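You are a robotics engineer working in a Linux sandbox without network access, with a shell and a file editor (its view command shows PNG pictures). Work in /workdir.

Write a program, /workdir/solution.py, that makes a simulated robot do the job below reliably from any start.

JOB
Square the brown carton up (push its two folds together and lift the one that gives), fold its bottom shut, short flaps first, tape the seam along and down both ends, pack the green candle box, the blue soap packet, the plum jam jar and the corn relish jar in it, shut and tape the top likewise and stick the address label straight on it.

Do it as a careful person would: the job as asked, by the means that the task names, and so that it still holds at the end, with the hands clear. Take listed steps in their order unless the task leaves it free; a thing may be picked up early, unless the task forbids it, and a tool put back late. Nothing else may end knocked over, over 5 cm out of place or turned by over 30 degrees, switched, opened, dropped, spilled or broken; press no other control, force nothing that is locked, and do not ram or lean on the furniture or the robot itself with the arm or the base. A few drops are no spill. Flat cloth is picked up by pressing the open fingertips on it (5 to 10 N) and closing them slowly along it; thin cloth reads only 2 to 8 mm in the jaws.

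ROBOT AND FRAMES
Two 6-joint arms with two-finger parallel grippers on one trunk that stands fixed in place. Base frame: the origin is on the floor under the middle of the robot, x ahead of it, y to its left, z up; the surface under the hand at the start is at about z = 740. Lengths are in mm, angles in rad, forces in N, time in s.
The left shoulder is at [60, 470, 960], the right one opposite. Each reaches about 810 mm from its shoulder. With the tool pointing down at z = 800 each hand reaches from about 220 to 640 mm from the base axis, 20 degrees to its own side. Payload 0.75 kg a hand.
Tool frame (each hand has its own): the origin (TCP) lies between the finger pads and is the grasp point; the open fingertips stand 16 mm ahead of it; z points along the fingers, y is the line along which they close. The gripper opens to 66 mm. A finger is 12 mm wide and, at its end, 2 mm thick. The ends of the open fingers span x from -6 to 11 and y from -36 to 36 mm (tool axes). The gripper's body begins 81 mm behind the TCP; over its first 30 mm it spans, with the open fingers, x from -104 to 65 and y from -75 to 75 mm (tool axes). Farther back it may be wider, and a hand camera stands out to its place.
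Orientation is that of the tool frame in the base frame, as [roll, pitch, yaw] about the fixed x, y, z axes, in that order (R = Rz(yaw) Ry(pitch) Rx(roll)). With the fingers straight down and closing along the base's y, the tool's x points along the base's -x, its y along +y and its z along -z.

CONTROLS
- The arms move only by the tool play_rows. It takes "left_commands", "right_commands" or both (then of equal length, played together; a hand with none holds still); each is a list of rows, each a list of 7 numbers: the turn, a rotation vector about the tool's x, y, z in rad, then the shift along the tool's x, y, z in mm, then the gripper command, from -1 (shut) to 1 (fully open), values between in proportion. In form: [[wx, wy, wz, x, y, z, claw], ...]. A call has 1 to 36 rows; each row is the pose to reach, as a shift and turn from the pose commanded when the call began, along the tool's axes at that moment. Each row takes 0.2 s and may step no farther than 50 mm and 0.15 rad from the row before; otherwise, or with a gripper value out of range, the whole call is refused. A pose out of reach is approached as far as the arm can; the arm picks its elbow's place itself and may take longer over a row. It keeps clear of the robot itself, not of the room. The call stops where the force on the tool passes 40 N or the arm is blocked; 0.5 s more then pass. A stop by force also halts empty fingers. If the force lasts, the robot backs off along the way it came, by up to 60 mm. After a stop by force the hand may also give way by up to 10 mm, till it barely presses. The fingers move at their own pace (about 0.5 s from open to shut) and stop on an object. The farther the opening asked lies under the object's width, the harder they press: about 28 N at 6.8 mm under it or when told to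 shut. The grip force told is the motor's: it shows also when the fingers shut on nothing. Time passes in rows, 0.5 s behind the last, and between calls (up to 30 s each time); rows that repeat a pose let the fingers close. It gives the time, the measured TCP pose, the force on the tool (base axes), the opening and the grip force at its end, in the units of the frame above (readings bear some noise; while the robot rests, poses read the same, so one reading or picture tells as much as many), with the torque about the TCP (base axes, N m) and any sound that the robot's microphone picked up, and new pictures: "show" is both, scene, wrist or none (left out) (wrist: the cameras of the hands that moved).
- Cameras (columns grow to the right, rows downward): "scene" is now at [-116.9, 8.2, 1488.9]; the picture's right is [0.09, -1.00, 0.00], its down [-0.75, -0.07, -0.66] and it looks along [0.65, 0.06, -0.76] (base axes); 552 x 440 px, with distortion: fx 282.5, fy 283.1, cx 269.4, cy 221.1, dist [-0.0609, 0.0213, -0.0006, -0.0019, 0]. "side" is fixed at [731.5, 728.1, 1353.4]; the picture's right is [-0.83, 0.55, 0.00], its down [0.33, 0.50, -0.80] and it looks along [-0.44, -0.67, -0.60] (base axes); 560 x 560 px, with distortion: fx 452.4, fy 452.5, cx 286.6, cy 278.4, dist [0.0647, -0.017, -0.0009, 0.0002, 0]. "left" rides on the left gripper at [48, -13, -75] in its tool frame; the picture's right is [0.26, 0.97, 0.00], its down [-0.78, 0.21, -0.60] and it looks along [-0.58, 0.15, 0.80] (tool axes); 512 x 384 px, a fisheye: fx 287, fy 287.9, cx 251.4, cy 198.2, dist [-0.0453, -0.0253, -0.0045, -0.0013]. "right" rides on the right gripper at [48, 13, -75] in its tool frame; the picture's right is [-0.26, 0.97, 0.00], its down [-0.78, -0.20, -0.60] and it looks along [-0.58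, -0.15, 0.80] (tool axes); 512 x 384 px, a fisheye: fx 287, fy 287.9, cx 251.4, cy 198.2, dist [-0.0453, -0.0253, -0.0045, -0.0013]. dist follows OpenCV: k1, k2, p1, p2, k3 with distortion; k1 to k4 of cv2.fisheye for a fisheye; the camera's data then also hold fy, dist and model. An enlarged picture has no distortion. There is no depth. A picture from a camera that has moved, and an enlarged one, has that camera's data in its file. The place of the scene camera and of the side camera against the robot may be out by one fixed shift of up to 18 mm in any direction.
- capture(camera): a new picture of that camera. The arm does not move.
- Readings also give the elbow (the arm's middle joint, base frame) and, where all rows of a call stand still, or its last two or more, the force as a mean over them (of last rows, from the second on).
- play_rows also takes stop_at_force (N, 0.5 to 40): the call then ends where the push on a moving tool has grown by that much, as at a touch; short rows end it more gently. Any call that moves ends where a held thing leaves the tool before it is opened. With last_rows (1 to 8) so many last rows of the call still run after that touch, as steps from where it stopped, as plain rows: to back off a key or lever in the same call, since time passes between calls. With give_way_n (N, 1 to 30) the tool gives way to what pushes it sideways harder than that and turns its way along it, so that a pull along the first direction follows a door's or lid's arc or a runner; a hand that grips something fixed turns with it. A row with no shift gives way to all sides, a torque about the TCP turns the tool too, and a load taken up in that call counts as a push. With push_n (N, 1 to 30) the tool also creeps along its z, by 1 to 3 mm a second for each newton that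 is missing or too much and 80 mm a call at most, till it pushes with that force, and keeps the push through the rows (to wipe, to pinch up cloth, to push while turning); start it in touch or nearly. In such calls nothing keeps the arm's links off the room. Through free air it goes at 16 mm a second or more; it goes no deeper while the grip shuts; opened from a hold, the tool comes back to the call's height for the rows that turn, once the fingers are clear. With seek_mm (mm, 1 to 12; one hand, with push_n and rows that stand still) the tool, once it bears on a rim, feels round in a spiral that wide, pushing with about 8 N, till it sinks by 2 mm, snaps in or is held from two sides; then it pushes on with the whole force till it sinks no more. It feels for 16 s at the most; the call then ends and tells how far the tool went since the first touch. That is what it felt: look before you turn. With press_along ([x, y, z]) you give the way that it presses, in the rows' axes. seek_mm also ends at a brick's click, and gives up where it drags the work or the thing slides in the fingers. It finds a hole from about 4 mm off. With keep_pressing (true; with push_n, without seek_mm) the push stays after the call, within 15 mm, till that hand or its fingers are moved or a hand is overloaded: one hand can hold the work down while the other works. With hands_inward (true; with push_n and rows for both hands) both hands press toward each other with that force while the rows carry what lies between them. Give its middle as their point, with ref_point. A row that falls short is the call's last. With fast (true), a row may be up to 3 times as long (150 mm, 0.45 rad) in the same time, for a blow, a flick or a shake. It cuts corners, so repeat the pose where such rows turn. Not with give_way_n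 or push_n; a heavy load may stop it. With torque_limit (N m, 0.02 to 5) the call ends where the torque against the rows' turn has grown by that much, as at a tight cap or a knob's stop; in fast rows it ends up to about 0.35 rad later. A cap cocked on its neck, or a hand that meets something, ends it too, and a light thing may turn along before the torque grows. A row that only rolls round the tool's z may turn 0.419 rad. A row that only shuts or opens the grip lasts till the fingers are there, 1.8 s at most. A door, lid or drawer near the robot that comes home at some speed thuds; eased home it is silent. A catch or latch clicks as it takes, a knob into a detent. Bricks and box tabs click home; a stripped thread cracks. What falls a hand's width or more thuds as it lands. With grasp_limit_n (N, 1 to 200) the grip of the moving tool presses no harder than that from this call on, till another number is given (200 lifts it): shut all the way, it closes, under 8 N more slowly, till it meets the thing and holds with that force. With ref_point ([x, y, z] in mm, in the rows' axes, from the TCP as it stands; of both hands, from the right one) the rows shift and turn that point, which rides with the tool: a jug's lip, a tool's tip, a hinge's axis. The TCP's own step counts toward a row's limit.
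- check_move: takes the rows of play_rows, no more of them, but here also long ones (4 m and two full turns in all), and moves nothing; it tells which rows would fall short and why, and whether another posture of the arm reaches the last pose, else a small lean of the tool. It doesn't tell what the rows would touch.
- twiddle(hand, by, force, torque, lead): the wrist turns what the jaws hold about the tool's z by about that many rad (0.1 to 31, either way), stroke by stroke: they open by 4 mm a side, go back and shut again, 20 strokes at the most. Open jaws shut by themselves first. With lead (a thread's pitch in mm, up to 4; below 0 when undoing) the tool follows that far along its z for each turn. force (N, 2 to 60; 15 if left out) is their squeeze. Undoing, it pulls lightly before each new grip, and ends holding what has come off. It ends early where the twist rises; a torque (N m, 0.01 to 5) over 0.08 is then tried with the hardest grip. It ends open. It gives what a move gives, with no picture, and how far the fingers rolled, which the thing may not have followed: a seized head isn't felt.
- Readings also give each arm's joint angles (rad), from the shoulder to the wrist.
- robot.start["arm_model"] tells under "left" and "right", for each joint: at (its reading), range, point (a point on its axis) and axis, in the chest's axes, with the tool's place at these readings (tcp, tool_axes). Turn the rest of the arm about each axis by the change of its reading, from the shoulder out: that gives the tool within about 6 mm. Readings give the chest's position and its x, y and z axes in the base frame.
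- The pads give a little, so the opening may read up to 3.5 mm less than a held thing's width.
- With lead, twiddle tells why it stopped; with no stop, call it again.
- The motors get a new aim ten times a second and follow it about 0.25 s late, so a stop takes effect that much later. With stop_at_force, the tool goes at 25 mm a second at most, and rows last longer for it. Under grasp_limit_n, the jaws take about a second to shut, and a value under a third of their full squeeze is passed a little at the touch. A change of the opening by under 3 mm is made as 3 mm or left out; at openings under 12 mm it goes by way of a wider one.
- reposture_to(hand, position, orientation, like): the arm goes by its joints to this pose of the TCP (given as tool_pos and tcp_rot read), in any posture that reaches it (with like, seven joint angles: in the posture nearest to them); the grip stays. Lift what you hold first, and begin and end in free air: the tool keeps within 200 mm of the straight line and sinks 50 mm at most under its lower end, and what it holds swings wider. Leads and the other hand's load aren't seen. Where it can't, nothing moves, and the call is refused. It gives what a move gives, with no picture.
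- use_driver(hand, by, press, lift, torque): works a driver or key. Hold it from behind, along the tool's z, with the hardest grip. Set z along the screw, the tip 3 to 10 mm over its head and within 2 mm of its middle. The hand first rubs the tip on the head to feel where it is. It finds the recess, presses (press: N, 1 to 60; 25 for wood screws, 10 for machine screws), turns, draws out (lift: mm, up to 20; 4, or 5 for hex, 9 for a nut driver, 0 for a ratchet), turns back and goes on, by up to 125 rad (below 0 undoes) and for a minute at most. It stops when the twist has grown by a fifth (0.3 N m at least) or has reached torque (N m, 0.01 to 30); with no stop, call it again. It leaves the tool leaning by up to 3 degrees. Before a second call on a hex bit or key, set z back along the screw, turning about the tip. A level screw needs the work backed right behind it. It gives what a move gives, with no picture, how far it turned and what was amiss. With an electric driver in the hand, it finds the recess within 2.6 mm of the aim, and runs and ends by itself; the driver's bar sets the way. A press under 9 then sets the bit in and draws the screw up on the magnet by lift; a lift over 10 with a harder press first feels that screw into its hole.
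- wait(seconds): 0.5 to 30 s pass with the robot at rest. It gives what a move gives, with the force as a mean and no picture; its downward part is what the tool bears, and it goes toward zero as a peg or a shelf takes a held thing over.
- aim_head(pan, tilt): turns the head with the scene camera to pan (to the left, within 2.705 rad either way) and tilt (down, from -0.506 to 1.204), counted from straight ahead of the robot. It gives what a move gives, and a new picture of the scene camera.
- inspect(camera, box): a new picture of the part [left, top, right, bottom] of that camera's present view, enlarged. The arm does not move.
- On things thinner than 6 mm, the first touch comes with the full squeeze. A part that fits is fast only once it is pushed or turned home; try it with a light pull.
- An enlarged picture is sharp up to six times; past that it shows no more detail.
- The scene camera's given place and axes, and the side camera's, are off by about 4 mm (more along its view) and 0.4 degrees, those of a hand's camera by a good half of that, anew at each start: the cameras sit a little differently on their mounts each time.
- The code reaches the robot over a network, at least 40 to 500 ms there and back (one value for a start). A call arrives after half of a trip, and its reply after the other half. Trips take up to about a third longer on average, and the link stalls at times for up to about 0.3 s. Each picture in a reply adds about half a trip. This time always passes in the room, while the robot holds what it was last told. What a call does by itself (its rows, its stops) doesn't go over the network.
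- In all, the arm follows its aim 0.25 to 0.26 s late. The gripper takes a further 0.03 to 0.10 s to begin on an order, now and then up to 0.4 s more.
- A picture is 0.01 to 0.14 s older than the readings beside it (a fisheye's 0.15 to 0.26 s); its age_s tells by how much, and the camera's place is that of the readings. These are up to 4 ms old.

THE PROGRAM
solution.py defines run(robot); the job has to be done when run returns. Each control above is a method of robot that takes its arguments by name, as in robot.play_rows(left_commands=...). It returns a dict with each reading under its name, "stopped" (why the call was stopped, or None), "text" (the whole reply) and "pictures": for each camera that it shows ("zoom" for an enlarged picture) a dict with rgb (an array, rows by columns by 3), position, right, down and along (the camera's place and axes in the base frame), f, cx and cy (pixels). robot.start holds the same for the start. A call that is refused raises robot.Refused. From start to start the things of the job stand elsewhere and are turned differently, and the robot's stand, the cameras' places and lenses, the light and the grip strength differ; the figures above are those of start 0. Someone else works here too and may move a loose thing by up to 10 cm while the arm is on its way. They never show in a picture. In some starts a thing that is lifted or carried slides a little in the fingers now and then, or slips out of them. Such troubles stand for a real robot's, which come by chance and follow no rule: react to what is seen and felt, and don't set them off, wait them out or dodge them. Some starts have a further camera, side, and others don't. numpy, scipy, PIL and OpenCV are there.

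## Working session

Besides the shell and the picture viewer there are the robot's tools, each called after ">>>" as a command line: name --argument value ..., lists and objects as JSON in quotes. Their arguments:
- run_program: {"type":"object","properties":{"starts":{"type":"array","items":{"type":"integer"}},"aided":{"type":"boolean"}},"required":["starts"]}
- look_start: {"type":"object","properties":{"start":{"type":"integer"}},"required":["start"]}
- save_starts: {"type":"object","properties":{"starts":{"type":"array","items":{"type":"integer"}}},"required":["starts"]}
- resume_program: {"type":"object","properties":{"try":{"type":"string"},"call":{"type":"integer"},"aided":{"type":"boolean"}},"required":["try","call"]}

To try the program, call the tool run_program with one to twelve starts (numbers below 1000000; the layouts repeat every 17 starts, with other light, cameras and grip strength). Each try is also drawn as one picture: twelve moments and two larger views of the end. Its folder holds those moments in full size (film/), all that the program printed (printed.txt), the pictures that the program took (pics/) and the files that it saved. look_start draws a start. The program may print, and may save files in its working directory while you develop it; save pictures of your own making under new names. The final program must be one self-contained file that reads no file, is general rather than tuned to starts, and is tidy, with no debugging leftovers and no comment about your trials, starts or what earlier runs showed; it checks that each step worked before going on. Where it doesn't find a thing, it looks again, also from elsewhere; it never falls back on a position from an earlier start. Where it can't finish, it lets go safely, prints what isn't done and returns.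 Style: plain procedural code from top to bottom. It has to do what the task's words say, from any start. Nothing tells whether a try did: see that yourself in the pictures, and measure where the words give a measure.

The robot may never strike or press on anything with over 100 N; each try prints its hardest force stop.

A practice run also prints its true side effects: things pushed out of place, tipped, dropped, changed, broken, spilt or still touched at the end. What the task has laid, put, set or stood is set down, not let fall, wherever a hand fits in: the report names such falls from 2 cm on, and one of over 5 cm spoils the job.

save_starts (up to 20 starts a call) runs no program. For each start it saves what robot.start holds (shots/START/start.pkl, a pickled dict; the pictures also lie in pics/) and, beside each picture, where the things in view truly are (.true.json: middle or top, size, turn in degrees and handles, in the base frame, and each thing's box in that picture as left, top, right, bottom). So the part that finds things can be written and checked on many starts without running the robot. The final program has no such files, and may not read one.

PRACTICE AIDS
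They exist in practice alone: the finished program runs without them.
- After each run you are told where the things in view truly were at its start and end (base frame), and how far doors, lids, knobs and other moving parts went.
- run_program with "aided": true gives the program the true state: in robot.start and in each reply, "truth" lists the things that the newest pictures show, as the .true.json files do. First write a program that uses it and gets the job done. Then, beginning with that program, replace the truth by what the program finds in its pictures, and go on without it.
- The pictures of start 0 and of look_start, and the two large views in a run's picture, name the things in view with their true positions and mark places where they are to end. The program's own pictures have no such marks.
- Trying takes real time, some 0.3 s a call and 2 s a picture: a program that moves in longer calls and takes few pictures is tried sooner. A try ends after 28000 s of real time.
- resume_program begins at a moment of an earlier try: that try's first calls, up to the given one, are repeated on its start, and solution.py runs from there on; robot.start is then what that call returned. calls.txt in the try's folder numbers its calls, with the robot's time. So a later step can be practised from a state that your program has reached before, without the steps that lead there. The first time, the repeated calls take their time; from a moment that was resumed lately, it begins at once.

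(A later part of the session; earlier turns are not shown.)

```bash
cd /workdir && cat core.py
```

```text
"""Make up a carton, pack it, tape it shut and label it.

Lengths are in mm and angles in degrees; only joint angles are in rad.
A key is what a hand is to reach: (position, axes, opening of the jaws).
"""
import cv2
import numpy as np
from scipy.spatial.transform import Rotation

HANDS = ('left', 'right')
SIDE = {'left': 1.0, 'right': -1.0}
X, Y, Z = np.eye(3)
TABLE = 740.0
OPEN = 66.0
LIMITS = np.array([[-3.0, 3.0], [-1.78, 1.19], [0.07, 3.07],
                   [-3.0, 3.0], [-1.80, 2.16], [-3.0, 3.0]])
ELBOW = np.array([59.55, 0.0, 300.0])
UPPER_ARM, FOREARM, HAND = np.linalg.norm(ELBOW), 300.0, 199.7
CRANK = np.arctan2(ELBOW[0], ELBOW[2])
STIFFNESS = np.array([150, 265, 265, 60, 90, 22])  # N m per rad

LINK = {}   # the robot and its last reply
ARM = {}    # for each hand: its aim, its command and what it carries
WORLD = {}  # what has been seen


class Trouble(Exception):
    """A step did not work."""


# ---------------------------------------------------------------- geometry

def sind(a):
    return np.sin(np.radians(a))


def cosd(a):
    return np.cos(np.radians(a))


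def unit(v):
    return np.asarray(v, float) / np.linalg.norm(v)


def turn(axis, degrees):
    return Rotation.from_rotvec(unit(axis) * np.radians(degrees)).as_matrix()


def about_z(rad):
    c, s = np.cos(rad), np.sin(rad)
    return np.array([[c, -s, 0], [s, c, 0], [0, 0, 1.0]])


def about_y(rad):
    c, s = np.cos(rad), np.sin(rad)
    return np.array([[c, 0, s], [0, 1.0, 0], [-s, 0, c]])


def rotvec(R):
    return Rotation.from_matrix(R).as_rotvec()


def angle_between(A, B):
    return np.degrees(np.arccos(np.clip((np.trace(A.T @ B) - 1) / 2, -1, 1)))


def wrap(degrees, period=360):
    return (degrees + period / 2) % period - period / 2


def heading(yaw):
    return np.array([cosd(yaw), sind(yaw), 0.0])


def yaw_of(v):
    return np.degrees(np.arctan2(v[1], v[0]))


def axes(z, y):
    """Tool axes with the fingers along z, closing as nearly as can be along y."""
    z = unit(z)
    y = unit(y - z * (y @ z))
    return np.column_stack([np.cross(y, z), y, z])


def leaning(toward, lean, flip=1):
    """Fingers down, tips leaning one way and side by side; flip=1 turns the camera that way."""
    return axes(toward * sind(lean) - Z * cosd(lean), flip * np.cross(toward, Z))


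def tips_at(point, R, opening, finger=0):
    """The key that puts one fingertip (finger=1 or -1, along y) or their middle at a point."""
    return point - R @ [2, finger * (opening / 2 + 1), 16], R, opening


def shifted(key, shift, opening=None):
    return key[0] + shift, key[1], key[2] if opening is None else opening


def blend(a, b, t):
    R = a[1] @ Rotation.from_rotvec(rotvec(a[1].T @ b[1]) * t).as_matrix()
    return a[0] + (b[0] - a[0]) * t, R, b[2]


def divide(paths, step, bend):
    """Cut paths that are played together into steps of at most that length and angle."""
    out = {h: [] for h in paths}
    for i in range(1, len(next(iter(paths.values())))):
        size = max(max(np.linalg.norm(p[i][0] - p[i - 1][0]) / step,
                       angle_between(p[i][1], p[i - 1][1]) / bend) for p in paths.values())
        n = max(1, int(np.ceil(size - 1e-6)))
        for h, p in paths.items():
            out[h] += [blend(p[i - 1], p[i], (j + 1) / n) for j in range(n)]
    return out


# -------------------------------------------------------------- kinematics

def shoulder(hand):
    return np.array([60.0, 470.0 * SIDE[hand], 960.0])


def forward(hand, q):
    s = -SIDE[hand]
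    waist = about_z(s * q[0])
    fore = waist @ about_y(q[1] + q[2])
    R = fore @ about_z(s * q[3]) @ about_y(q[4]) @ about_z(s * q[5])
    return shoulder(hand) + waist @ about_y(q[1]) @ ELBOW + FOREARM * fore[:, 2] + HAND * R[:, 2], R


def joint_margin(q):
    return min((q - LIMITS[:, 0]).min(), (LIMITS[:, 1] - q).min())


def postures(hand, position, R):
    """The joint angles, within their ranges, that give this pose."""
    s = -SIDE[hand]
    w = position - HAND * R[:, 2] - shoulder(hand)
    d = np.linalg.norm(w)
    if not 60 < d < UPPER_ARM + FOREARM - 1:
        return []
    waist = np.arctan2(w[1], w[0])
    pitch = np.arctan2(np.hypot(w[0], w[1]), w[2])
    upper = pitch - CRANK - np.arccos((UPPER_ARM**2 + d * d - FOREARM**2) / (2 * UPPER_ARM * d))
    fore = pitch + np.arccos((FOREARM**2 + d * d - UPPER_ARM**2) / (2 * FOREARM * d))
    M = (about_z(waist) @ about_y(fore)).T @ R
    found = [np.array([s * waist, upper, fore - upper, s * np.arctan2(k * M[1, 2], k * M[0, 2]),
                       k * np.arccos(np.clip(M[2, 2], -1, 1)),
                       s * np.arctan2(k * M[2, 1], -k * M[2, 0])]) for k in (1, -1)]
    return [q for q in found if joint_margin(q) > 0]


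def inverse(hand, position, R, near):
    return min(postures(hand, position, R), key=lambda q: np.abs(q - near).sum(), default=None)


def levers(hand, q):
    """How many metres the TCP moves for a radian of each joint."""
    return np.array([forward(hand, q + d)[0] for d in np.eye(6) / 1000]) - forward(hand, q)[0]


def softness(q):
    """How far each joint trails its command through friction, and how far it sags."""
    reach = UPPER_ARM * np.sin(q[1] + CRANK) + FOREARM * np.sin(q[1] + q[2])
    return (np.array([4, 11 + 0.021 * reach, 9.5, 4, 6, 4]) / 1000,
            np.array([0, 0.07 * (reach - 235), 0, 0, 3, 0]) / 1000)


# ---------------------------------------------------------------- readings

def joints(hand):
    return np.delete(np.array(LINK['reply'][hand + '_joint angles'], float), 2) + ARM[hand]['offset']


def reading(hand):
    reply = LINK['reply']
    return (np.array(reply[hand + '_tool_pos'], float),
            Rotation.from_euler('xyz', reply[hand + '_tcp_rot']).as_matrix())


def pose(hand):
    """Where the hand truly is: its reading, put right for the joints' offsets."""
    (position, R), true = reading(hand), forward(hand, joints(hand))
    read = forward(hand, joints(hand) - ARM[hand]['offset'])
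    return position + true[0] - read[0], true[1] @ read[1].T @ R


def gap(hand):
    return LINK['reply'][hand + '_finger_gap']


def aim(hand):
    return ARM[hand]['aim']


def lag(hand, direction):
    """How far the hand stays behind its aim: a measure of how hard it presses."""
    return (aim(hand)[0] - pose(hand)[0]) @ direction


def push(hand, direction):
    return -np.array(LINK['reply'][hand + '_contact_force']) @ direction


def give(hand, direction):
    """How many mm the hand gives way to a newton."""
    return 1000 * np.sum((levers(hand, ARM[hand]['q']) @ direction)**2 / STIFFNESS)


def read_posture(hand):
    q = inverse(hand, *pose(hand), joints(hand))
    return joints(hand) if q is None else q


# ------------------------------------------------------------------ motion

def adopt(hand):
    """Take the measured pose for the commanded one, as the robot does after a stop."""
    arm, q = ARM[hand], read_posture(hand)
    friction, sag = softness(q)
    arm.update(command=reading(hand), aim=(*pose(hand), arm['aim'][2]), q=q, target=q + arm['bias'],
               slack=np.clip((sag - arm['bias']) / friction, -1, 1))


def connect(robot):
    LINK.update(robot=robot, reply=robot.start)
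    for hand in HANDS:
        ARM[hand] = {'aim': (None, None, OPEN), 'bias': np.zeros(6), 'offset': np.zeros(6),
                     'friction': np.array([1, 1, 0.8, 1, 0.9, 1]), 'load': None, 'force': np.zeros(3)}
        adopt(hand)


def commands_for(hand, keys):
    """Commands that lead the soft joints through the keys, and the arm's state after them."""
    arm = dict(ARM[hand])
    out = [(*arm['command'], arm['aim'][2])]
    for position, R, opening in keys:
        q = inverse(hand, position, R, arm['q'])
        if q is None or np.abs(q - arm['q']).max() > 0.7:
            raise Trouble(f'the {hand} hand cannot reach {position.round()}')
        target = q + arm['bias']
        slack = np.clip(arm['slack'] + (target - arm['target']) / 0.001, -1, 1)
        arm.update(q=q, target=target, slack=slack, aim=(position, R, opening))
        friction, sag = softness(q)
        strain = levers(hand, q) @ arm['force'] / STIFFNESS if arm['force'].any() else 0
        lead = arm['friction'] * friction * slack - sag + strain
        out.append((*forward(hand, target - arm['offset'] + lead), opening))
    return out, arm


def play(keys, step=25.0, bend=6.0, **options):
    """Move through {hand: [key, ...]}, by at most step mm and bend degrees a row."""
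    count = max(len(k) for k in keys.values())
    wanted = divide({h: [aim(h), *k, *[k[-1]] * (count - len(k))] for h, k in keys.items()},
                    step, bend)
    planned = {h: commands_for(h, k) for h, k in wanted.items()}
    path = divide({h: p[0] for h, p in planned.items()}, 49.0, 8.45)
    total = len(next(iter(path.values())))
    size = int(np.ceil(total / np.ceil(total / 36)))
    ARM.update({h: p[1] for h, p in planned.items()})
    for first in range(0, total, size):
        rows = {}
        for h in path:
            p0, R0 = ARM[h]['command']
            part = path[h][first:first + size]
            rows[h + '_commands'] = [[*map(float, (*rotvec(R0.T @ R), *R0.T @ (p - p0))),
                                      float(np.clip(w / 33 - 1, -1, 1))] for p, R, w in part]
            ARM[h]['command'] = part[-1][:2]
        reply = LINK['reply'] = LINK['robot'].play_rows(**rows, **options)
        LINK['heard'] = LINK.get('heard', '') + ''.join(
            line for line in reply['text'].split('\n') if 'heard' in line)
        short = [h for h in path if h + ' hand out of reach' in reply['text']]
        for h in path if reply['stopped'] else short:
            adopt(h)
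        if short:
            raise Trouble(f'the {short[0]} hand fell short')
        if reply['stopped']:
            if 'held thing' not in reply['stopped'] or any(ARM[h]['load'] is not None for h in path):
                raise Trouble(reply['stopped'])
            row = first + int(reply['stopped'].split('row ')[1].split()[0].strip(':')) - 1
            return play({h: k[row * len(k) // total:] for h, k in wanted.items()},
                        step, bend, **options)


def move(hand, *keys, **options):
    play({hand: keys}, **options)


def nudge(hand, shift, opening=None, **options):
    move(hand, shifted(aim(hand), shift, opening), **options)


def withdraw(hand, distance, **options):
    nudge(hand, -distance * aim(hand)[1][:, 2], **options)


def jaws(hand, opening, **options):
    move(hand, *[shifted(aim(hand), 0, opening)] * 3, **options)


def settle(*hands):
    """Correct the joints until the hands stand where they are aimed.

    What a joint is off after it has turned back is half put down to its friction.
    """
    before = {h: ARM[h]['slack'] for h in hands}
    for _ in range(3):
        off = [h for h in hands if np.linalg.norm(pose(h)[0] - aim(h)[0]) > 1.6
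               or angle_between(pose(h)[1], aim(h)[1]) > 1.2]
        if not off:
            return
        for hand in off:
            arm, error = ARM[hand], ARM[hand]['q'] - read_posture(hand)
            error[np.abs(error) < 0.0015] = 0
            share, before[hand] = np.where(arm['slack'] * before[hand] < 0, 0.5, 0.05), arm['slack']
            bias = np.clip(arm['bias'] + (1 - share) * error, -0.04, 0.04)
            arm.update(friction=np.clip(arm['friction'] + share * error * arm['slack'] / softness(arm['q'])[0], 0.4, 1.5),
                       bias=bias, target=arm['q'] + bias, slack=np.where(error, np.sign(error), arm['slack']))
        play({h: [aim(h)] for h in off})


def feel(directions, reach, step=3.0):
    """Step along {hand: direction} until each hand meets something."""
    def effort(hand):
        return np.array([lag(hand, directions[hand]) / 3.5, push(hand, directions[hand]) / 7])

    least = {h: effort(h) for h in directions}
    for _ in range(int(reach / step)):
        play({h: [shifted(aim(h), step * directions[h])] for h in least})
        least = {h: np.minimum(e, effort(h)) for h, e in least.items()}
        for hand in [h for h, e in least.items() if (effort(h) - e).sum() > 1.5]:
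            nudge(hand, (0.5 - 3.5 * (effort(hand) - least.pop(hand))[0]) * directions[hand])
        if not least:
            return
    raise Trouble(f'the {min(least)} hand felt nothing')


def bear(hand, force, direction=-Z):
    """Press with that many newtons, also through the moves that follow, until ease is called."""
    arm = ARM[hand]
    for _ in range(6):
        lack = force - push(hand, direction)
        if abs(lack) < 2.5:
            return
        arm['force'] = np.clip(arm['force'] @ direction + 0.7 * lack, -30, 45) * direction
        move(hand, aim(hand))


def ease(*hands):
    for hand in hands:
        ARM[hand]['force'] = np.zeros(3)


# ---------------------------------------------------------------- planning

def block(centre, size, R=np.eye(3)):
    return np.asarray(centre, float), np.asarray(size, float) / 2, R


def distance_to_block(points, thing):
    centre, half, R = thing
    d = np.abs((points - centre) @ R) - half
    return np.linalg.norm(np.maximum(d, 0), axis=-1) + np.minimum(d.max(-1), 0)


ROOM = {'table': block([500, 0, TABLE - 100], [2000, 3000, 200]),
        'stand': block([-20, 0, 790], [400, 1400, 130])}


def hand_balls(opening):
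    """Balls (x, y, z, radius) that stand for the hand, in tool axes."""
    finger = ((-3, 2, 13, 3), (8, 2, 13, 3), (-5, 4, 0, 6), (9, 4, 0, 6), (-10, 7, -20, 8),
              (11, 7, -20, 8), (-17, 13, -42, 10), (13, 13, -42, 10), (0, 12, -62, 16))
    balls = [(x, s * (opening / 2 + y), z, r) for s in (1, -1) for x, y, z, r in finger]
    balls += [(x, s * y, -87, 14) for s in (1, -1) for x in (-10, 10) for y in (12, 37, 62)]
    balls += [(49, 0, -75, 16), (-45, 0, -110, 15), (-76, 0, -103, 25), (-100, 0, -103, 25),
              (0, 0, -122, 33), (0, 0, -160, 33), (0, 0, -200, 33)]
    return np.array(balls, float)


def arm_balls(hand, Q, opening):
    """Centres and radii of the balls that stand for the arm and its load in the postures Q."""
    Q, s = np.atleast_2d(Q), -SIDE[hand]
    upper = Rotation.from_euler('ZY', np.c_[s * Q[:, 0], Q[:, 1]])
    fore = Rotation.from_euler('ZY', np.c_[s * Q[:, 0], Q[:, 1] + Q[:, 2]])
    R = (fore * Rotation.from_euler('ZYZ', np.c_[s * Q[:, 3], Q[:, 4], s * Q[:, 5]])).as_matrix()
    elbow = (shoulder(hand) + upper.apply(ELBOW))[:, None]
    wrist = elbow + fore.apply(FOREARM * Z)[:, None]
    balls = hand_balls(opening)
    if ARM[hand]['load'] is not None:
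        balls = np.vstack([balls, ARM[hand]['load']])
    t = np.arange(1, 7)[None, :, None] / 6
    centres = [wrist + np.einsum('nij,mj->nmi', R, balls[:, :3] + HAND * Z),
               wrist + (elbow - wrist) * t, elbow + (shoulder(hand) - elbow) * t[:, :3]]
    return np.concatenate(centres, 1), np.r_[balls[:, 3], 40, 40, 28, 28, 30, 40, 35, 35, 35]


def clearances(hand, Q, opening, skip=()):
    """For each thing, how far the arm keeps from it in each of the postures Q."""
    centres, radii = arm_balls(hand, Q, opening)
    out = {}
    for name, thing in {**ROOM, **WORLD['blocks']}.items():
        if name not in skip:
            out[name] = (distance_to_block(centres, thing) - radii).min(1)
    if 'arm' not in skip:
        other = HANDS[hand == 'left']
        theirs, their_radii = arm_balls(other, ARM[other]['q'], aim(other)[2])
        d = np.linalg.norm(centres[:, :, None] - theirs, axis=3) - radii[:, None] - their_radii
        out['arm'] = d.min((1, 2)) - 10
    return out


def clearance(hand, Q, opening, skip=()):
    return np.min(list(clearances(hand, Q, opening, skip).values()), 0)


def trace(hand, keys, q):
    """The postures along the keys from q on, or None where the arm cannot follow."""
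    out = [q]
    for position, R, _ in divide({hand: keys}, 30, 7)[hand]:
        q = inverse(hand, position, R, out[-1])
        if q is None or np.abs(q - out[-1]).max() > 0.6:
            return None
        out.append(q)
    return np.array(out)


def rate(hand, options, skip=('carton', 'arm'), held=False):
    """Of some lists of keys, the one with most to spare: its marks, number and first posture.

    With held, the arm has to begin in the kind of posture that it has now.
    """
    found = [(-1000, None, None)]
    for i, keys in enumerate(options):
        for q in postures(hand, *keys[0][:2]):
            change = np.abs(q - ARM[hand]['q'])
            Q = None if held and change[3:].max() > 1.5 else trace(hand, keys, q)
            if Q is None:
                continue
            room = clearances(hand, Q, max(k[2] for k in keys), skip)
            room['table'] = room['table'] + 15
            room = np.min(list(room.values()))
            spare = min(0.2, *map(joint_margin, Q))
            bent = min(0.35, np.abs(Q[:, 4]).min(), 1.5 * (Q[:, 2].min() - CRANK))
            found.append((50 * spare + 30 * bent + min(room, 15) - 0.25 * change.sum() - 0.1 * i, i, q))
    return max(found, key=lambda f: f[0])


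def choose(hand, options, skip=('carton', 'arm'), held=False):
    _, number, q = rate(hand, options, skip, held)
    if q is None:
        raise Trouble(f'the {hand} hand cannot reach {options[0][0][0].round()}')
    return number, q


def room_along(hand, keys, thing):
    """How far the arm keeps from a thing along the keys."""
    Q = trace(hand, keys, choose(hand, [keys])[1])
    return clearances(hand, Q, max(k[2] for k in keys))[thing].min()


def free_way(hand, goal, opening):
    """Postures that lead round the things to the goal posture."""
    start, rng, best = ARM[hand]['q'], np.random.default_rng(0), None
    room_start, room_goal = clearance(hand, [start, goal], opening) - 2
    for i in range(500):
        spread = min(0.5, 0.1 + i / 300) * np.array([0.7, 0.6, 0.7, 1, 1, 1])
        vias = [np.clip(start + (goal - start) * t + rng.normal([0, -0.15, 0, 0, 0, 0], spread),
                        LIMITS[:, 0] + 0.1, LIMITS[:, 1] - 0.1)
                for t in ([], [0.5], [0.1, 0.9])[min(i, 1 + i % 2)]]
        nodes = [start, *vias, goal]
        path = np.vstack([np.linspace(a, b, int(np.abs(b - a).max() / 0.07) + 2)[1:]
                          for a, b in zip(nodes, nodes[1:])])
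        need = np.minimum(25, np.minimum(room_start + 60 * np.abs(path - start).max(1),
                                         room_goal + 60 * np.abs(path - goal).max(1)))
        lack = max(0, (need - clearance(hand, path, opening)).max())
        twist = np.abs(np.diff(path[:, 3]))[np.abs(path[1:, 4]) < 0.2].sum()
        cost = len(path) + 20 * lack + 8 * twist
        if best is None or cost < best[0]:
            best = cost, lack, path
        if best[1] == 0 and (i == 0 or i > 40):
            break
    if best[1] > 15:
        raise Trouble(f'no free way for the {hand} hand')
    return best[2]


def travel(hand, goal, opening, step=48):
    """Go round the things to the goal posture."""
    ARM[hand]['bias'] = np.zeros(6)
    for _ in range(3):
        path = free_way(hand, goal, max(opening, aim(hand)[2]))
        try:
            move(hand, *[(*forward(hand, q), opening) for q in path], step=step, bend=8)
        except Trouble as trouble:
            if 'fell short' not in str(trouble):
                raise
        if np.abs(joints(hand) - goal).max() < 0.3:
            return
        ARM[hand]['q'] = read_posture(hand)
    raise Trouble(f'the {hand} arm does not take the posture')


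def approach(options, look, skip=('carton', 'arm')):
    """Bring each hand to the start of its best list of keys, look again, and return the lists.

    options gives each hand a function that makes the lists from what was last seen.
    """
    for _ in range(4):
        picked = {}
        for hand, make in options.items():
            lists = make()
            picked[hand], q = choose(hand, lists, skip)
            travel(hand, q, lists[picked[hand]][0][2])
        look()
        keys = {hand: make()[picked[hand]] for hand, make in options.items()}
        if all(np.linalg.norm(k[0][0] - aim(h)[0]) < 18 for h, k in keys.items()):
            play({h: k[:1] for h, k in keys.items()})
            settle(*keys)
            return keys
    raise Trouble('the work does not stay put')


def park(*hands):
    """Stand clear of the work and of the head camera's view."""
    for hand in hands:
        out = heading(15 * SIDE[hand])
        position = shoulder(hand) + 260 * out + 130 * Z
        q = max(postures(hand, position, leaning(out, 0, -1)), key=joint_margin)
        travel(hand, q, aim(hand)[2])
```

```bash
cd /workdir && cat model.py work1.py
```

```text
# --------------------------------------------------------------- the carton
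# Carton axes: u runs along the long walls (away from the right arm), n across them
# (toward the left arm). A point (a, b, c) is counted from the middle of the upper opening.

LONG, SHORT, HIGH, FLAP, CARD = 240.0, 170.0, 101.0, 85.0, 3.5
RIM = {'standing': TABLE + FLAP + HIGH + 1, 'upright': TABLE + HIGH + 2}
GOODS = {'green candle box': (100, 40, 40), 'blue soap packet': (70, 45, 30),
         'plum jam jar': (52, 52, 67), 'corn relish jar': (52, 52, 67)}


def box_axes():
    u = WORLD['box']['u']
    return u, np.cross(Z, u)


def set_box(**changes):
    """Note how the carton is: its state, its middle on the table, u and the walls' angle."""
    box = WORLD.setdefault('box', {})
    box.update(changes)
    box['middle'] = np.r_[box['middle'][:2], TABLE]
    u, n = box_axes()
    length = LONG + SHORT * abs(cosd(box['wall'])) + 2 * CARD
    width = SHORT * sind(box['wall']) + 2 * CARD
    if box['state'] == 'lying':
        size = np.array([length, HIGH + 2 * FLAP, width])
    else:
        size = np.array([length, width, RIM[box['state']] - TABLE + box.get('flaps_up', FLAP)])
        size[1] += 2 * box.get('spread', 0)
    WORLD['blocks']['carton'] = block(box['middle'] + Z * size[2] / 2, size, np.c_[u, n, Z])


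def at(a, b, c):
    u, n = box_axes()
    return WORLD['box']['middle'] + a * u + b * n + (RIM[WORLD['box']['state']] - TABLE + c) * Z


def where(point):
    return np.array([*box_axes(), Z]) @ (point - at(0, 0, 0))


def on_long_flap(side, a, r, fold):
    """A point on a long flap's outer face, r from its crease; side=1 is the left arm's side."""
    return at(a, side * (SHORT / 2 + 1 - r * sind(fold) + 2 * cosd(fold)),
              r * cosd(fold) + 2 * sind(fold))


def on_short_flap(end, b, r, fold):
    """A point on a short flap's outer face, r from its crease; end=1 is the far end."""
    return at(end * (LONG / 2 - r * sind(fold) + 2 * cosd(fold)), b,
              r * cosd(fold) + 2 * sind(fold) - 4)


def slanting(azimuth, lean, flip):
    """Fingers down, their tips leaning the way that is turned from u toward n by azimuth."""
    return leaning(turn(Z, azimuth) @ WORLD['box']['u'], lean, flip)


# ------------------------------------------------- squaring and standing up

STATION_YAW = 35.0


def left_fold_keys(walls, share, swing, tilt, offset):
    """The edge of the shut left fingertips follows the left fold, which stays on the table."""
    u, n = box_axes()
    keys = []
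    for wall in walls:
        along = (LONG + SHORT) / 2 + 1 - share * SHORT * (1 - cosd(wall))
        point = WORLD['box']['middle'] + along * u + offset * n + np.interp(wall, [40, 88], [6, 8.5]) * Z
        R = turn(u, -tilt) @ turn(Z, swing) @ leaning(-u, max(22, wall - 54))
        keys.append((point - R @ [11, 0, 16], R, 0))
    return keys


def right_fold_keys(walls, share, offset, flip):
    """The outer right fingertip sits in the groove of the right fold and leads it along its arc.

    From square on, the inner fingertip presses on top and the outer one lies behind the wall.
    """
    u, n = box_axes()

    def key(wall, radius, inward, up, lean, opening, finger):
        along = (SHORT - (LONG + SHORT) / 2 - 1 - radius * cosd(wall)
                 - share * SHORT * (1 - cosd(min(wall, 88))) + inward)
        point = WORLD['box']['middle'] + along * u + offset * n + (4.5 + radius * sind(wall) + up) * Z
        return tips_at(point, axes(u * sind(lean) - Z * cosd(lean), flip * u), opening, finger * flip)

    keys = []
    for wall in walls:
        if wall <= 88:
            keys.append(key(wall, SHORT - np.interp(wall, [30, 80], [0, 6]), 0, 0,
                            np.interp(wall, [20, 60], [15, 12]), 54, -1))
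        elif wall <= 91:
            keys.append(key(88, SHORT, 55, -3, 25 * (wall == 91), 54 if wall == 89 else OPEN, 1))
        else:
            keys.append(key(wall, SHORT, 55 - 28 * np.tan(np.radians(wall - 90)), -3, 25, OPEN, 1))
    return keys


def push_off_feeder():
    """Slide the flat carton away from the label feeder, to make room for the right hand."""
    def keys(offset, lean):
        u, n = box_axes()
        R = leaning(u, lean)
        fold = WORLD['box']['middle'] - (LONG + SHORT) / 2 * u + offset * n + 3 * Z - R @ [11, 0, 16]
        return [(fold + along * u + up * Z, R, 0) for along, up in ((30, 110), (-6, 45), (-12, 0), (55, 0), (45, 60))]

    way = approach({'right': lambda: [keys(offset, lean) for offset in (20, 40, 70, 100) for lean in (0, -12)]},
                   look_at_carton)['right']
    move('right', *way[1:], step=10)
    set_box(middle=WORLD['box']['middle'] + 50 * WORLD['box']['u'])
    look_at_carton()


def fold_path(hand, walls, way):
    """From above the table beside the fold, then along its arc."""
    keys = (left_fold_keys if hand == 'left' else right_fold_keys)(walls, *way)
    out = 15 * SIDE[hand] * box_axes()[0]
    return [shifted(keys[0], out + 50 * Z), shifted(keys[0], out + 8 * Z), *keys,
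            shifted(keys[-1], 0.7 * out + 10 * Z), shifted(keys[-1], 1.6 * out + 45 * Z)]


def fold_ways():
    """How each hand is best turned to its fold, and how the two share the way."""
    def best(hand, ways, walls):
        return ways[choose(hand, [fold_path(hand, walls, way) for way in ways])[0]]

    walls = [2, 8, 30, 60, 88, 91, 128]
    offset = best('right', [(0.4, offset, flip) for offset in (0, 20, -20, 35) for flip in (1, -1)], walls)[1]
    left = best('left', [(share, swing, tilt, across) for swing in (0, -20, 20) for tilt in (0, 20, 35)
                         for share in (0.8, 0.4, 0) for across in (0, 35, -25) if abs(across - offset) < 50],
                [2, 30, 55, 70, 88])
    return {'left': left, 'right': best('right', [(left[0], offset, flip) for flip in (1, -1)], walls)}


def squeeze():
    """With how many newtons the hands press the folds together."""
    inward = {h: -SIDE[h] * WORLD['box']['u'] for h in HANDS}
    return (ARM['left']['force'] @ inward['left']
            + sum(lag(h, inward[h]) for h in HANDS) / sum(give(h, inward[h]) for h in HANDS))


def press_folds(force):
    for hand in HANDS:
        ARM[hand]['force'] = -force * SIDE[hand] * WORLD['box']['u']


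def span():
    return np.linalg.norm(pose('left')[0] - pose('right')[0])


def catch_folds(ways, walls, height):
    """Feel for the table, bring the right fingertip to a height over it and close in on the folds.

    Returns each hand's keys for the angles in walls, put right by what was felt.
    """
    keys = approach({h: lambda h=h: [fold_path(h, walls[h], ways[h])] for h in HANDS}, look_at_carton)
    play({h: k[1:2] for h, k in keys.items()}, step=20)
    feel({h: -Z for h in HANDS}, 39)
    fix = {'left': Z * (aim('left')[0] - keys['left'][2][0]),
           'right': Z * (pose('right')[0] + height - keys['right'][2][0])}
    out = {h: SIDE[h] * WORLD['box']['u'] for h in HANDS}
    move('right', shifted(keys['right'][2], fix['right'] + 15 * out['right'] + 4 * Z), step=6)
    for distance in (15, 8):
        play({h: [shifted(k[2], fix[h] + distance * out[h])] for h, k in keys.items()}, step=5)
    fix['right'] += Z * np.clip(lag('right', Z), -3, 0)
    for force in (0, 6, 13):
        press_folds(force)
        play({h: [shifted(k[2], fix[h])] for h, k in keys.items()}, step=5)
    log('touch', fix['left'][2].round(1), fix['right'][2].round(1), round(squeeze(), 1)); note('squeezed')
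    more = np.clip(sum(lag(h, out[h]) for h in HANDS), -12, 12) / 2
    if abs(more) > 2:
        fix = {h: fix[h] - more * out[h] for h in HANDS}
        play({h: [shifted(k[2], fix[h])] for h, k in keys.items()}, step=5)
    return {h: [shifted(key, fix[h]) for key in k[2:]] for h, k in keys.items()}


def leave_folds():
    u = WORLD['box']['u']
    ease(*HANDS)
    play({h: [shifted(aim(h), 14 * SIDE[h] * u + up * Z) for up in (2, 50)] for h in HANDS}, step=12)
    look_at_carton()


def free_carton():
    """Slide the flat carton out from under the robot's stand and away from the feeder."""
    if room_along('right', fold_path('right', [2, 8, 30], fold_ways()['right']), 'feeder') < 5:
        push_off_feeder()
    u, n = box_axes()
    lack = 205 - WORLD['box']['middle'][0] + (LONG + SHORT) / 2 * abs(u[0]) + (HIGH / 2 + FLAP) * abs(n[0])
    if lack > 8:
        catch_folds(fold_ways(), {h: [2] for h in HANDS}, 4)
        press_folds(9)
        play({h: [shifted(aim(h), -lack * n + 2 * Z)] for h in HANDS}, step=6)
        set_box(middle=WORLD['box']['middle'] - lack * n)
        leave_folds()


def square_up():
    """Push the folds together and lift the right one; bend the walls past square to set them."""
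    rise = [2, *range(8, 89, 4)]
    walls = {'left': rise, 'right': [*rise, 89, 90, 90, 91, *range(92, 129, 4), *range(124, 99, -4)]}
    height = 10
    for _ in range(6):
        ways = fold_ways()
        keys = catch_folds(ways, walls, height)
        before = span()
        if squeeze() > 5:
            play({h: k[1:8] for h, k in keys.items()}, step=12)
            note(f'lifted {span() - before:.1f} {squeeze():.1f}'); peek()
            if squeeze() > 4 and span() < before - 7:
                break
            play({h: k[6::-1] for h, k in keys.items()}, step=12)
        height += 2 if squeeze() > 5 else -2.5
        leave_folds()
    else:
        raise Trouble('no fold gives')
    square, u = len(rise), WORLD['box']['u']
    for force, first, last in ((11, 8, 12), (7, 12, 17), (3, 17, square)):
        press_folds(force)
        play({h: k[first:last] for h, k in keys.items()}, step=14)
    ease('right')
    move('right', keys['right'][square], step=8, bend=4)
    bear('right', 9)
    move('right', *keys['right'][square + 1:square + 6], step=8, bend=4)
    bear('right', 14)
    note('caged'); peek()
    front = WORLD['box']['middle'] + (SHORT / 2 - ways['left'][0] * SHORT * (1 - cosd(88))) * u
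    set_box(middle=front - SHORT / 2 * cosd(100) * u, wall=100)
    ease('left')
    move('left', *keys['left'][-2:])
    park('left')
    for first in (square + 6, square + 10):
        move('right', *keys['right'][first:first + 4], step=12)
        bear('right', 12)
        note('bent'); peek()
    move('right', *keys['right'][square + 14:-2], step=12)
    look_at_carton(walls=(0, -20, 20, -45, -70))
    if WORLD['box']['wall'] < 80:
        raise Trouble('the carton did not open')


def upper_wall():
    """The middle of the lying carton's upper wall."""
    box = WORLD['box']
    return (box['middle'] - SHORT / 2 * cosd(box['wall']) * box['u']
            + (SHORT * sind(box['wall']) + 1.5 * CARD) * Z)


def carrying_keys(slant, offset, delay, flip):
    """Pinch the upper bottom flap, then carry the carton, bottom up, to the station."""
    u, n = box_axes()
    start, goal = upper_wall(), WORLD['station']

    def key(wall, M, bent, opening):
        flap, normal = M @ [0, cosd(bent), sind(bent)], M @ [0, -sind(bent), cosd(bent)]
        point = wall + M @ [offset, HIGH / 2, 0] + (FLAP - 17) * flap
        return point, axes(M[:, 0] * sind(slant) - flap * cosd(slant), flip * normal), opening

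    lying = np.c_[u, n, Z]
    pinch = key(start, lying, 16, OPEN)
    keys = [shifted(pinch, -55 * pinch[1][:, 2] - 16 * Z), shifted(pinch, -12 * Z), shifted(pinch, 0, 0)]
    for t, height in ((0, 125), (0.05, 175), (0.15, 190), (0.3, 200), (0.5, 200), (0.75, 190), (1, 170), (1, 134)):
        M = turn(Z, (STATION_YAW - yaw_of(u)) * t**delay) @ turn(u, 90 * t) @ lying
        middle = (start + (goal - start) * t) * [1, 1, 0] + (TABLE + height) * Z
        keys.append(key(middle + M @ [-20 * t, 0, SHORT / 2], M, 16 + 10 * min(1, 2 * t), 0))
    return keys + [shifted(keys[-1], 0, OPEN), shifted(keys[-1], -55 * keys[-1][1][:, 2], OPEN)]


def stand_up():
    """The left hand keeps the carton open while the right one takes it and stands it up."""
    def holding():
        point = upper_wall() + 55 * WORLD['box']['u']
        keys = [tips_at(point, slanting(azimuth, lean, flip), 0) for azimuth in (180, 210, 240)
                for lean in (25, 40) for flip in (1, -1)]
        return [[shifted(k, 45 * Z), shifted(k, -3 * Z), shifted(k, 60 * Z)] for k in keys]

    held = approach({'left': holding}, look_at_carton, ('carton',))['left']
    move('left', held[1], step=12)
    bear('left', 8)
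    ease('right')
    nudge('right', 45 * Z - 15 * WORLD['box']['u'], step=12)
    look_at_carton(walls=(0, -20, -45))
    if WORLD['box']['wall'] < 75:
        raise Trouble('the carton fell shut again')
    ways = [(slant, offset, delay, flip) for slant in (35, 45, 25) for offset in (0, -35)
            for delay in (1, 0.5, 2) for flip in (1, -1)]
    keys = approach({'right': lambda: [carrying_keys(*way) for way in ways]}, look_at_carton)['right']
    move('right', keys[1], step=15)
    move('right', keys[2], keys[2], keys[2], step=5)
    note('pinched')
    if not 1 < gap('right') < 7:
        raise Trouble('the flap is not between the fingers')
    ease('left')
    move('left', held[2], step=20)
    park('left')
    move('right', *keys[3:-3], step=22)
    note('hanging')
    move('right', keys[-3], step=8)
    jaws('right', OPEN)
    move('right', keys[-1], step=15)
    set_box(state='standing', middle=WORLD['station'], u=heading(STATION_YAW), wall=78)
    look_at_carton(walls=(0, -15, 12))


# --------------------------------------------------------- folding the flaps

def front_wall():
    """The middle of the front wall's upper crease, also while the carton is askew."""
    wall = WORLD['box']['wall']
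    return at((SHORT / 2 + 2) * cosd(wall), (SHORT / 2 + 2) * sind(wall), 0)


def draw_into_place(yaw):
    """Pinch the front flap from above and draw the carton to the station."""
    def keys(lean, flip):
        def key(crease, u, opening):
            R = axes(-Z * cosd(lean) - u * sind(lean), flip * np.cross(Z, u))
            return tips_at(crease + 40 * u + 61 * Z, R, opening)

        place = WORLD['station'] + (SHORT / 2 + 2) * heading(yaw + 90) + (at(0, 0, -1)[2] - TABLE) * Z
        pinch = key(front_wall(), WORLD['box']['u'], OPEN)
        return [shifted(pinch, 55 * Z), pinch, shifted(pinch, 0, 0), key(place, heading(yaw), 0)]

    way = approach({'left': lambda: [keys(lean, flip) for lean in (0, 10, 20) for flip in (1, -1)]},
                   look_at_carton)['left']
    move('left', way[1], step=15)
    jaws('left', 0)
    if not 1 < gap('left') < 7:
        raise Trouble('the front flap is not between the fingers')
    move('left', way[3], step=12)
    set_box(middle=WORLD['station'] - SHORT / 2 * cosd(WORLD['box']['wall']) * heading(yaw), u=heading(yaw))


def release_flap():
    jaws('left', OPEN)
    nudge('left', 60 * Z)


def turn_for_taping():
    """The nearer the leaflet, the farther the carton is turned, so that the gun passes beside it."""
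    yaw = np.interp(WORLD['station'][0], [365, 392], [35 if WORLD['box']['state'] == 'standing' else 42, 31])
    if abs(yaw_of(WORLD['box']['u']) - yaw) > 2.5 or np.linalg.norm(WORLD['box']['middle'] - WORLD['station']) > 12:
        draw_into_place(yaw)
        release_flap()
        look_at_carton()


def squaring_keys(lean):
    """Push the near flap beside the pinched wall: the carton comes square and the flap folds in."""
    u, n = box_axes()

    def key(wall, inward, height, opening, across):
        back = -u * cosd(wall) - n * sind(wall)
        out = np.cross(back, Z)
        point = front_wall() - (LONG / 2 + 2) * u + across * back + (2 - inward) * out + (height - 2) * Z
        return tips_at(point, leaning(-out, lean, -1), opening)

    wall = min(WORLD['box']['wall'], 90)
    steps = ((0, 66, 3, 60, 53), (15, 66, 5, 60, 53), (30, 64, 6, 54, 56), (45, 60, 6, 44, 61),
             (60, 56, 5, 28, 68), (75, 52, 4, 16, 78), (90, 48, 2, 0, 80), (105, 46, 0, 0, 80))
    return [key(wall - 8, -25, 64, 60, 53), key(wall, 0, 64, 60, 53)] + [
        key(90, r * sind(fold) + more, r * cosd(fold), opening, across)
        for fold, r, more, opening, across in steps]


def creasing_keys(end, first, last, roll, flip):
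    """Astride an end wall, one finger folds the short flap in and squeezes it against the wall.

    Bent that far, the flap springs back only to level.
    """
    u, n = box_axes()
    R = axes(-(Z * cosd(roll) + n * sind(roll)) * cosd(24) - end * u * sind(24), flip * end * u)
    steps = ((0, 66, 66), (25, 62, 66), (45, 56, 66), (70, 50, 66), (90, 48, 66), (110, 48, 66),
             (125, 47, 58), (140, 44, 44), (155, 40, 26), (165, 38, 15), (170, 38, 8))
    keys = [tips_at(on_short_flap(end, 0, r, fold), R, opening, -flip)
            for fold, r, opening in steps if first <= fold <= last]
    way_out = [k for k in keys[:0:-1]] + [shifted(keys[1], 55 * Z - 15 * end * u)]
    return [shifted(keys[0], 20 * end * u + 8 * Z)] + keys + way_out


def crease(hand, end, first, last=170):
    keys = approach({hand: lambda: [creasing_keys(end, first, last, roll, flip)
                                    for roll in (0, 10, 20, 30, -10) for flip in (1, -1)]},
                    look_at_carton)[hand]
    half = len(keys) // 2 + 1
    move(hand, *keys[1:half], step=6)
    note('creased')
    move(hand, *keys[half:], step=10)


def fold_bottom_short_flaps():
    draw_into_place(STATION_YAW)
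    look_at_carton()
    keys = approach({'right': lambda: [squaring_keys(lean) for lean in (55, 50)]}, look_at_carton)['right']
    move('right', *keys[1:], step=6)
    settle('right')
    set_box(middle=WORLD['station'], wall=88, folds=[0, 0, 0, 95])
    look_at_carton()
    if WORLD['box']['wall'] < 83:
        raise Trouble('the carton is not square')
    R = aim('right')[1]
    move('right', tips_at(on_short_flap(-1, 0, 48, 80), R, 0), tips_at(on_short_flap(-1, 0, 52, 50), R, 10),
         tips_at(at(-128, 0, 48), R, 40), tips_at(at(-140, 0, 10), R, 56), tips_at(at(-136, 0, -22), R, 56),
         tips_at(at(-127, 0, -22), R, 56), step=14)
    release_flap()
    set_box(folds=[0, 0, 0, 50])
    crease('left', 1, 0)
    set_box(folds=[0, 92, 0, 50])
    withdraw('right', 30)
    crease('right', -1, 25)
    set_box(folds=[0, 92, 0, 92])
    look_at_carton()


def long_flap_keys(side, a, first, R):
    keys = [tips_at(on_long_flap(side, a, 60, fold), R, 0) for fold in range(first, 91, 15)]
    return [shifted(keys[0], 25 * side * box_axes()[1]), *keys, shifted(keys[-1], -5 * Z)]


def front_flap_options(first):
    return [long_flap_keys(1, 88, first, slanting(azimuth, lean, flip))
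            for azimuth in (-90, -110) for lean in (40, 46) for flip in (1, -1)]


def back_flap_options(first):
    """The shut fingers fold the back flap; in five more keys one of them reaches over the seam."""
    def keys(R, flip):
        point, raised = on_long_flap(-1, 80, 60, 90) - 6 * Z, turn(turn(Z, 40) @ box_axes()[0], 12) @ R
        return [*long_flap_keys(-1, 80, first, R), *[tips_at(point, raised, w, flip) for w in (0, 22, 44, OPEN)],
                tips_at(point - 4 * Z, R, OPEN, flip)]

    return [keys(slanting(40, lean, flip), flip) for lean in (45, 50) for flip in (1, -1)]


def hold_seam(keys):
    """The right hand takes over both long flaps, which frees the left one."""
    set_box(folds=[88, 92, 88, 92])
    note('folded'); peek()
    move('right', *keys, step=7, bend=4)
    bear('right', 9)
    note('holding')
    n = box_axes()[1]
    move('left', shifted(aim('left'), 20 * n + 40 * Z), shifted(aim('left'), 100 * n + 100 * Z))
    set_box(flaps_up=0, spread=0)
    look_at_carton()


def fold_long_flaps():
    keys = approach({'left': lambda: front_flap_options(0), 'right': lambda: back_flap_options(0)}, look_at_carton)
    play({'left': keys['left'][1:], 'right': keys['right'][1:-5]}, step=7)
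    hold_seam(keys['right'][-5:])
```

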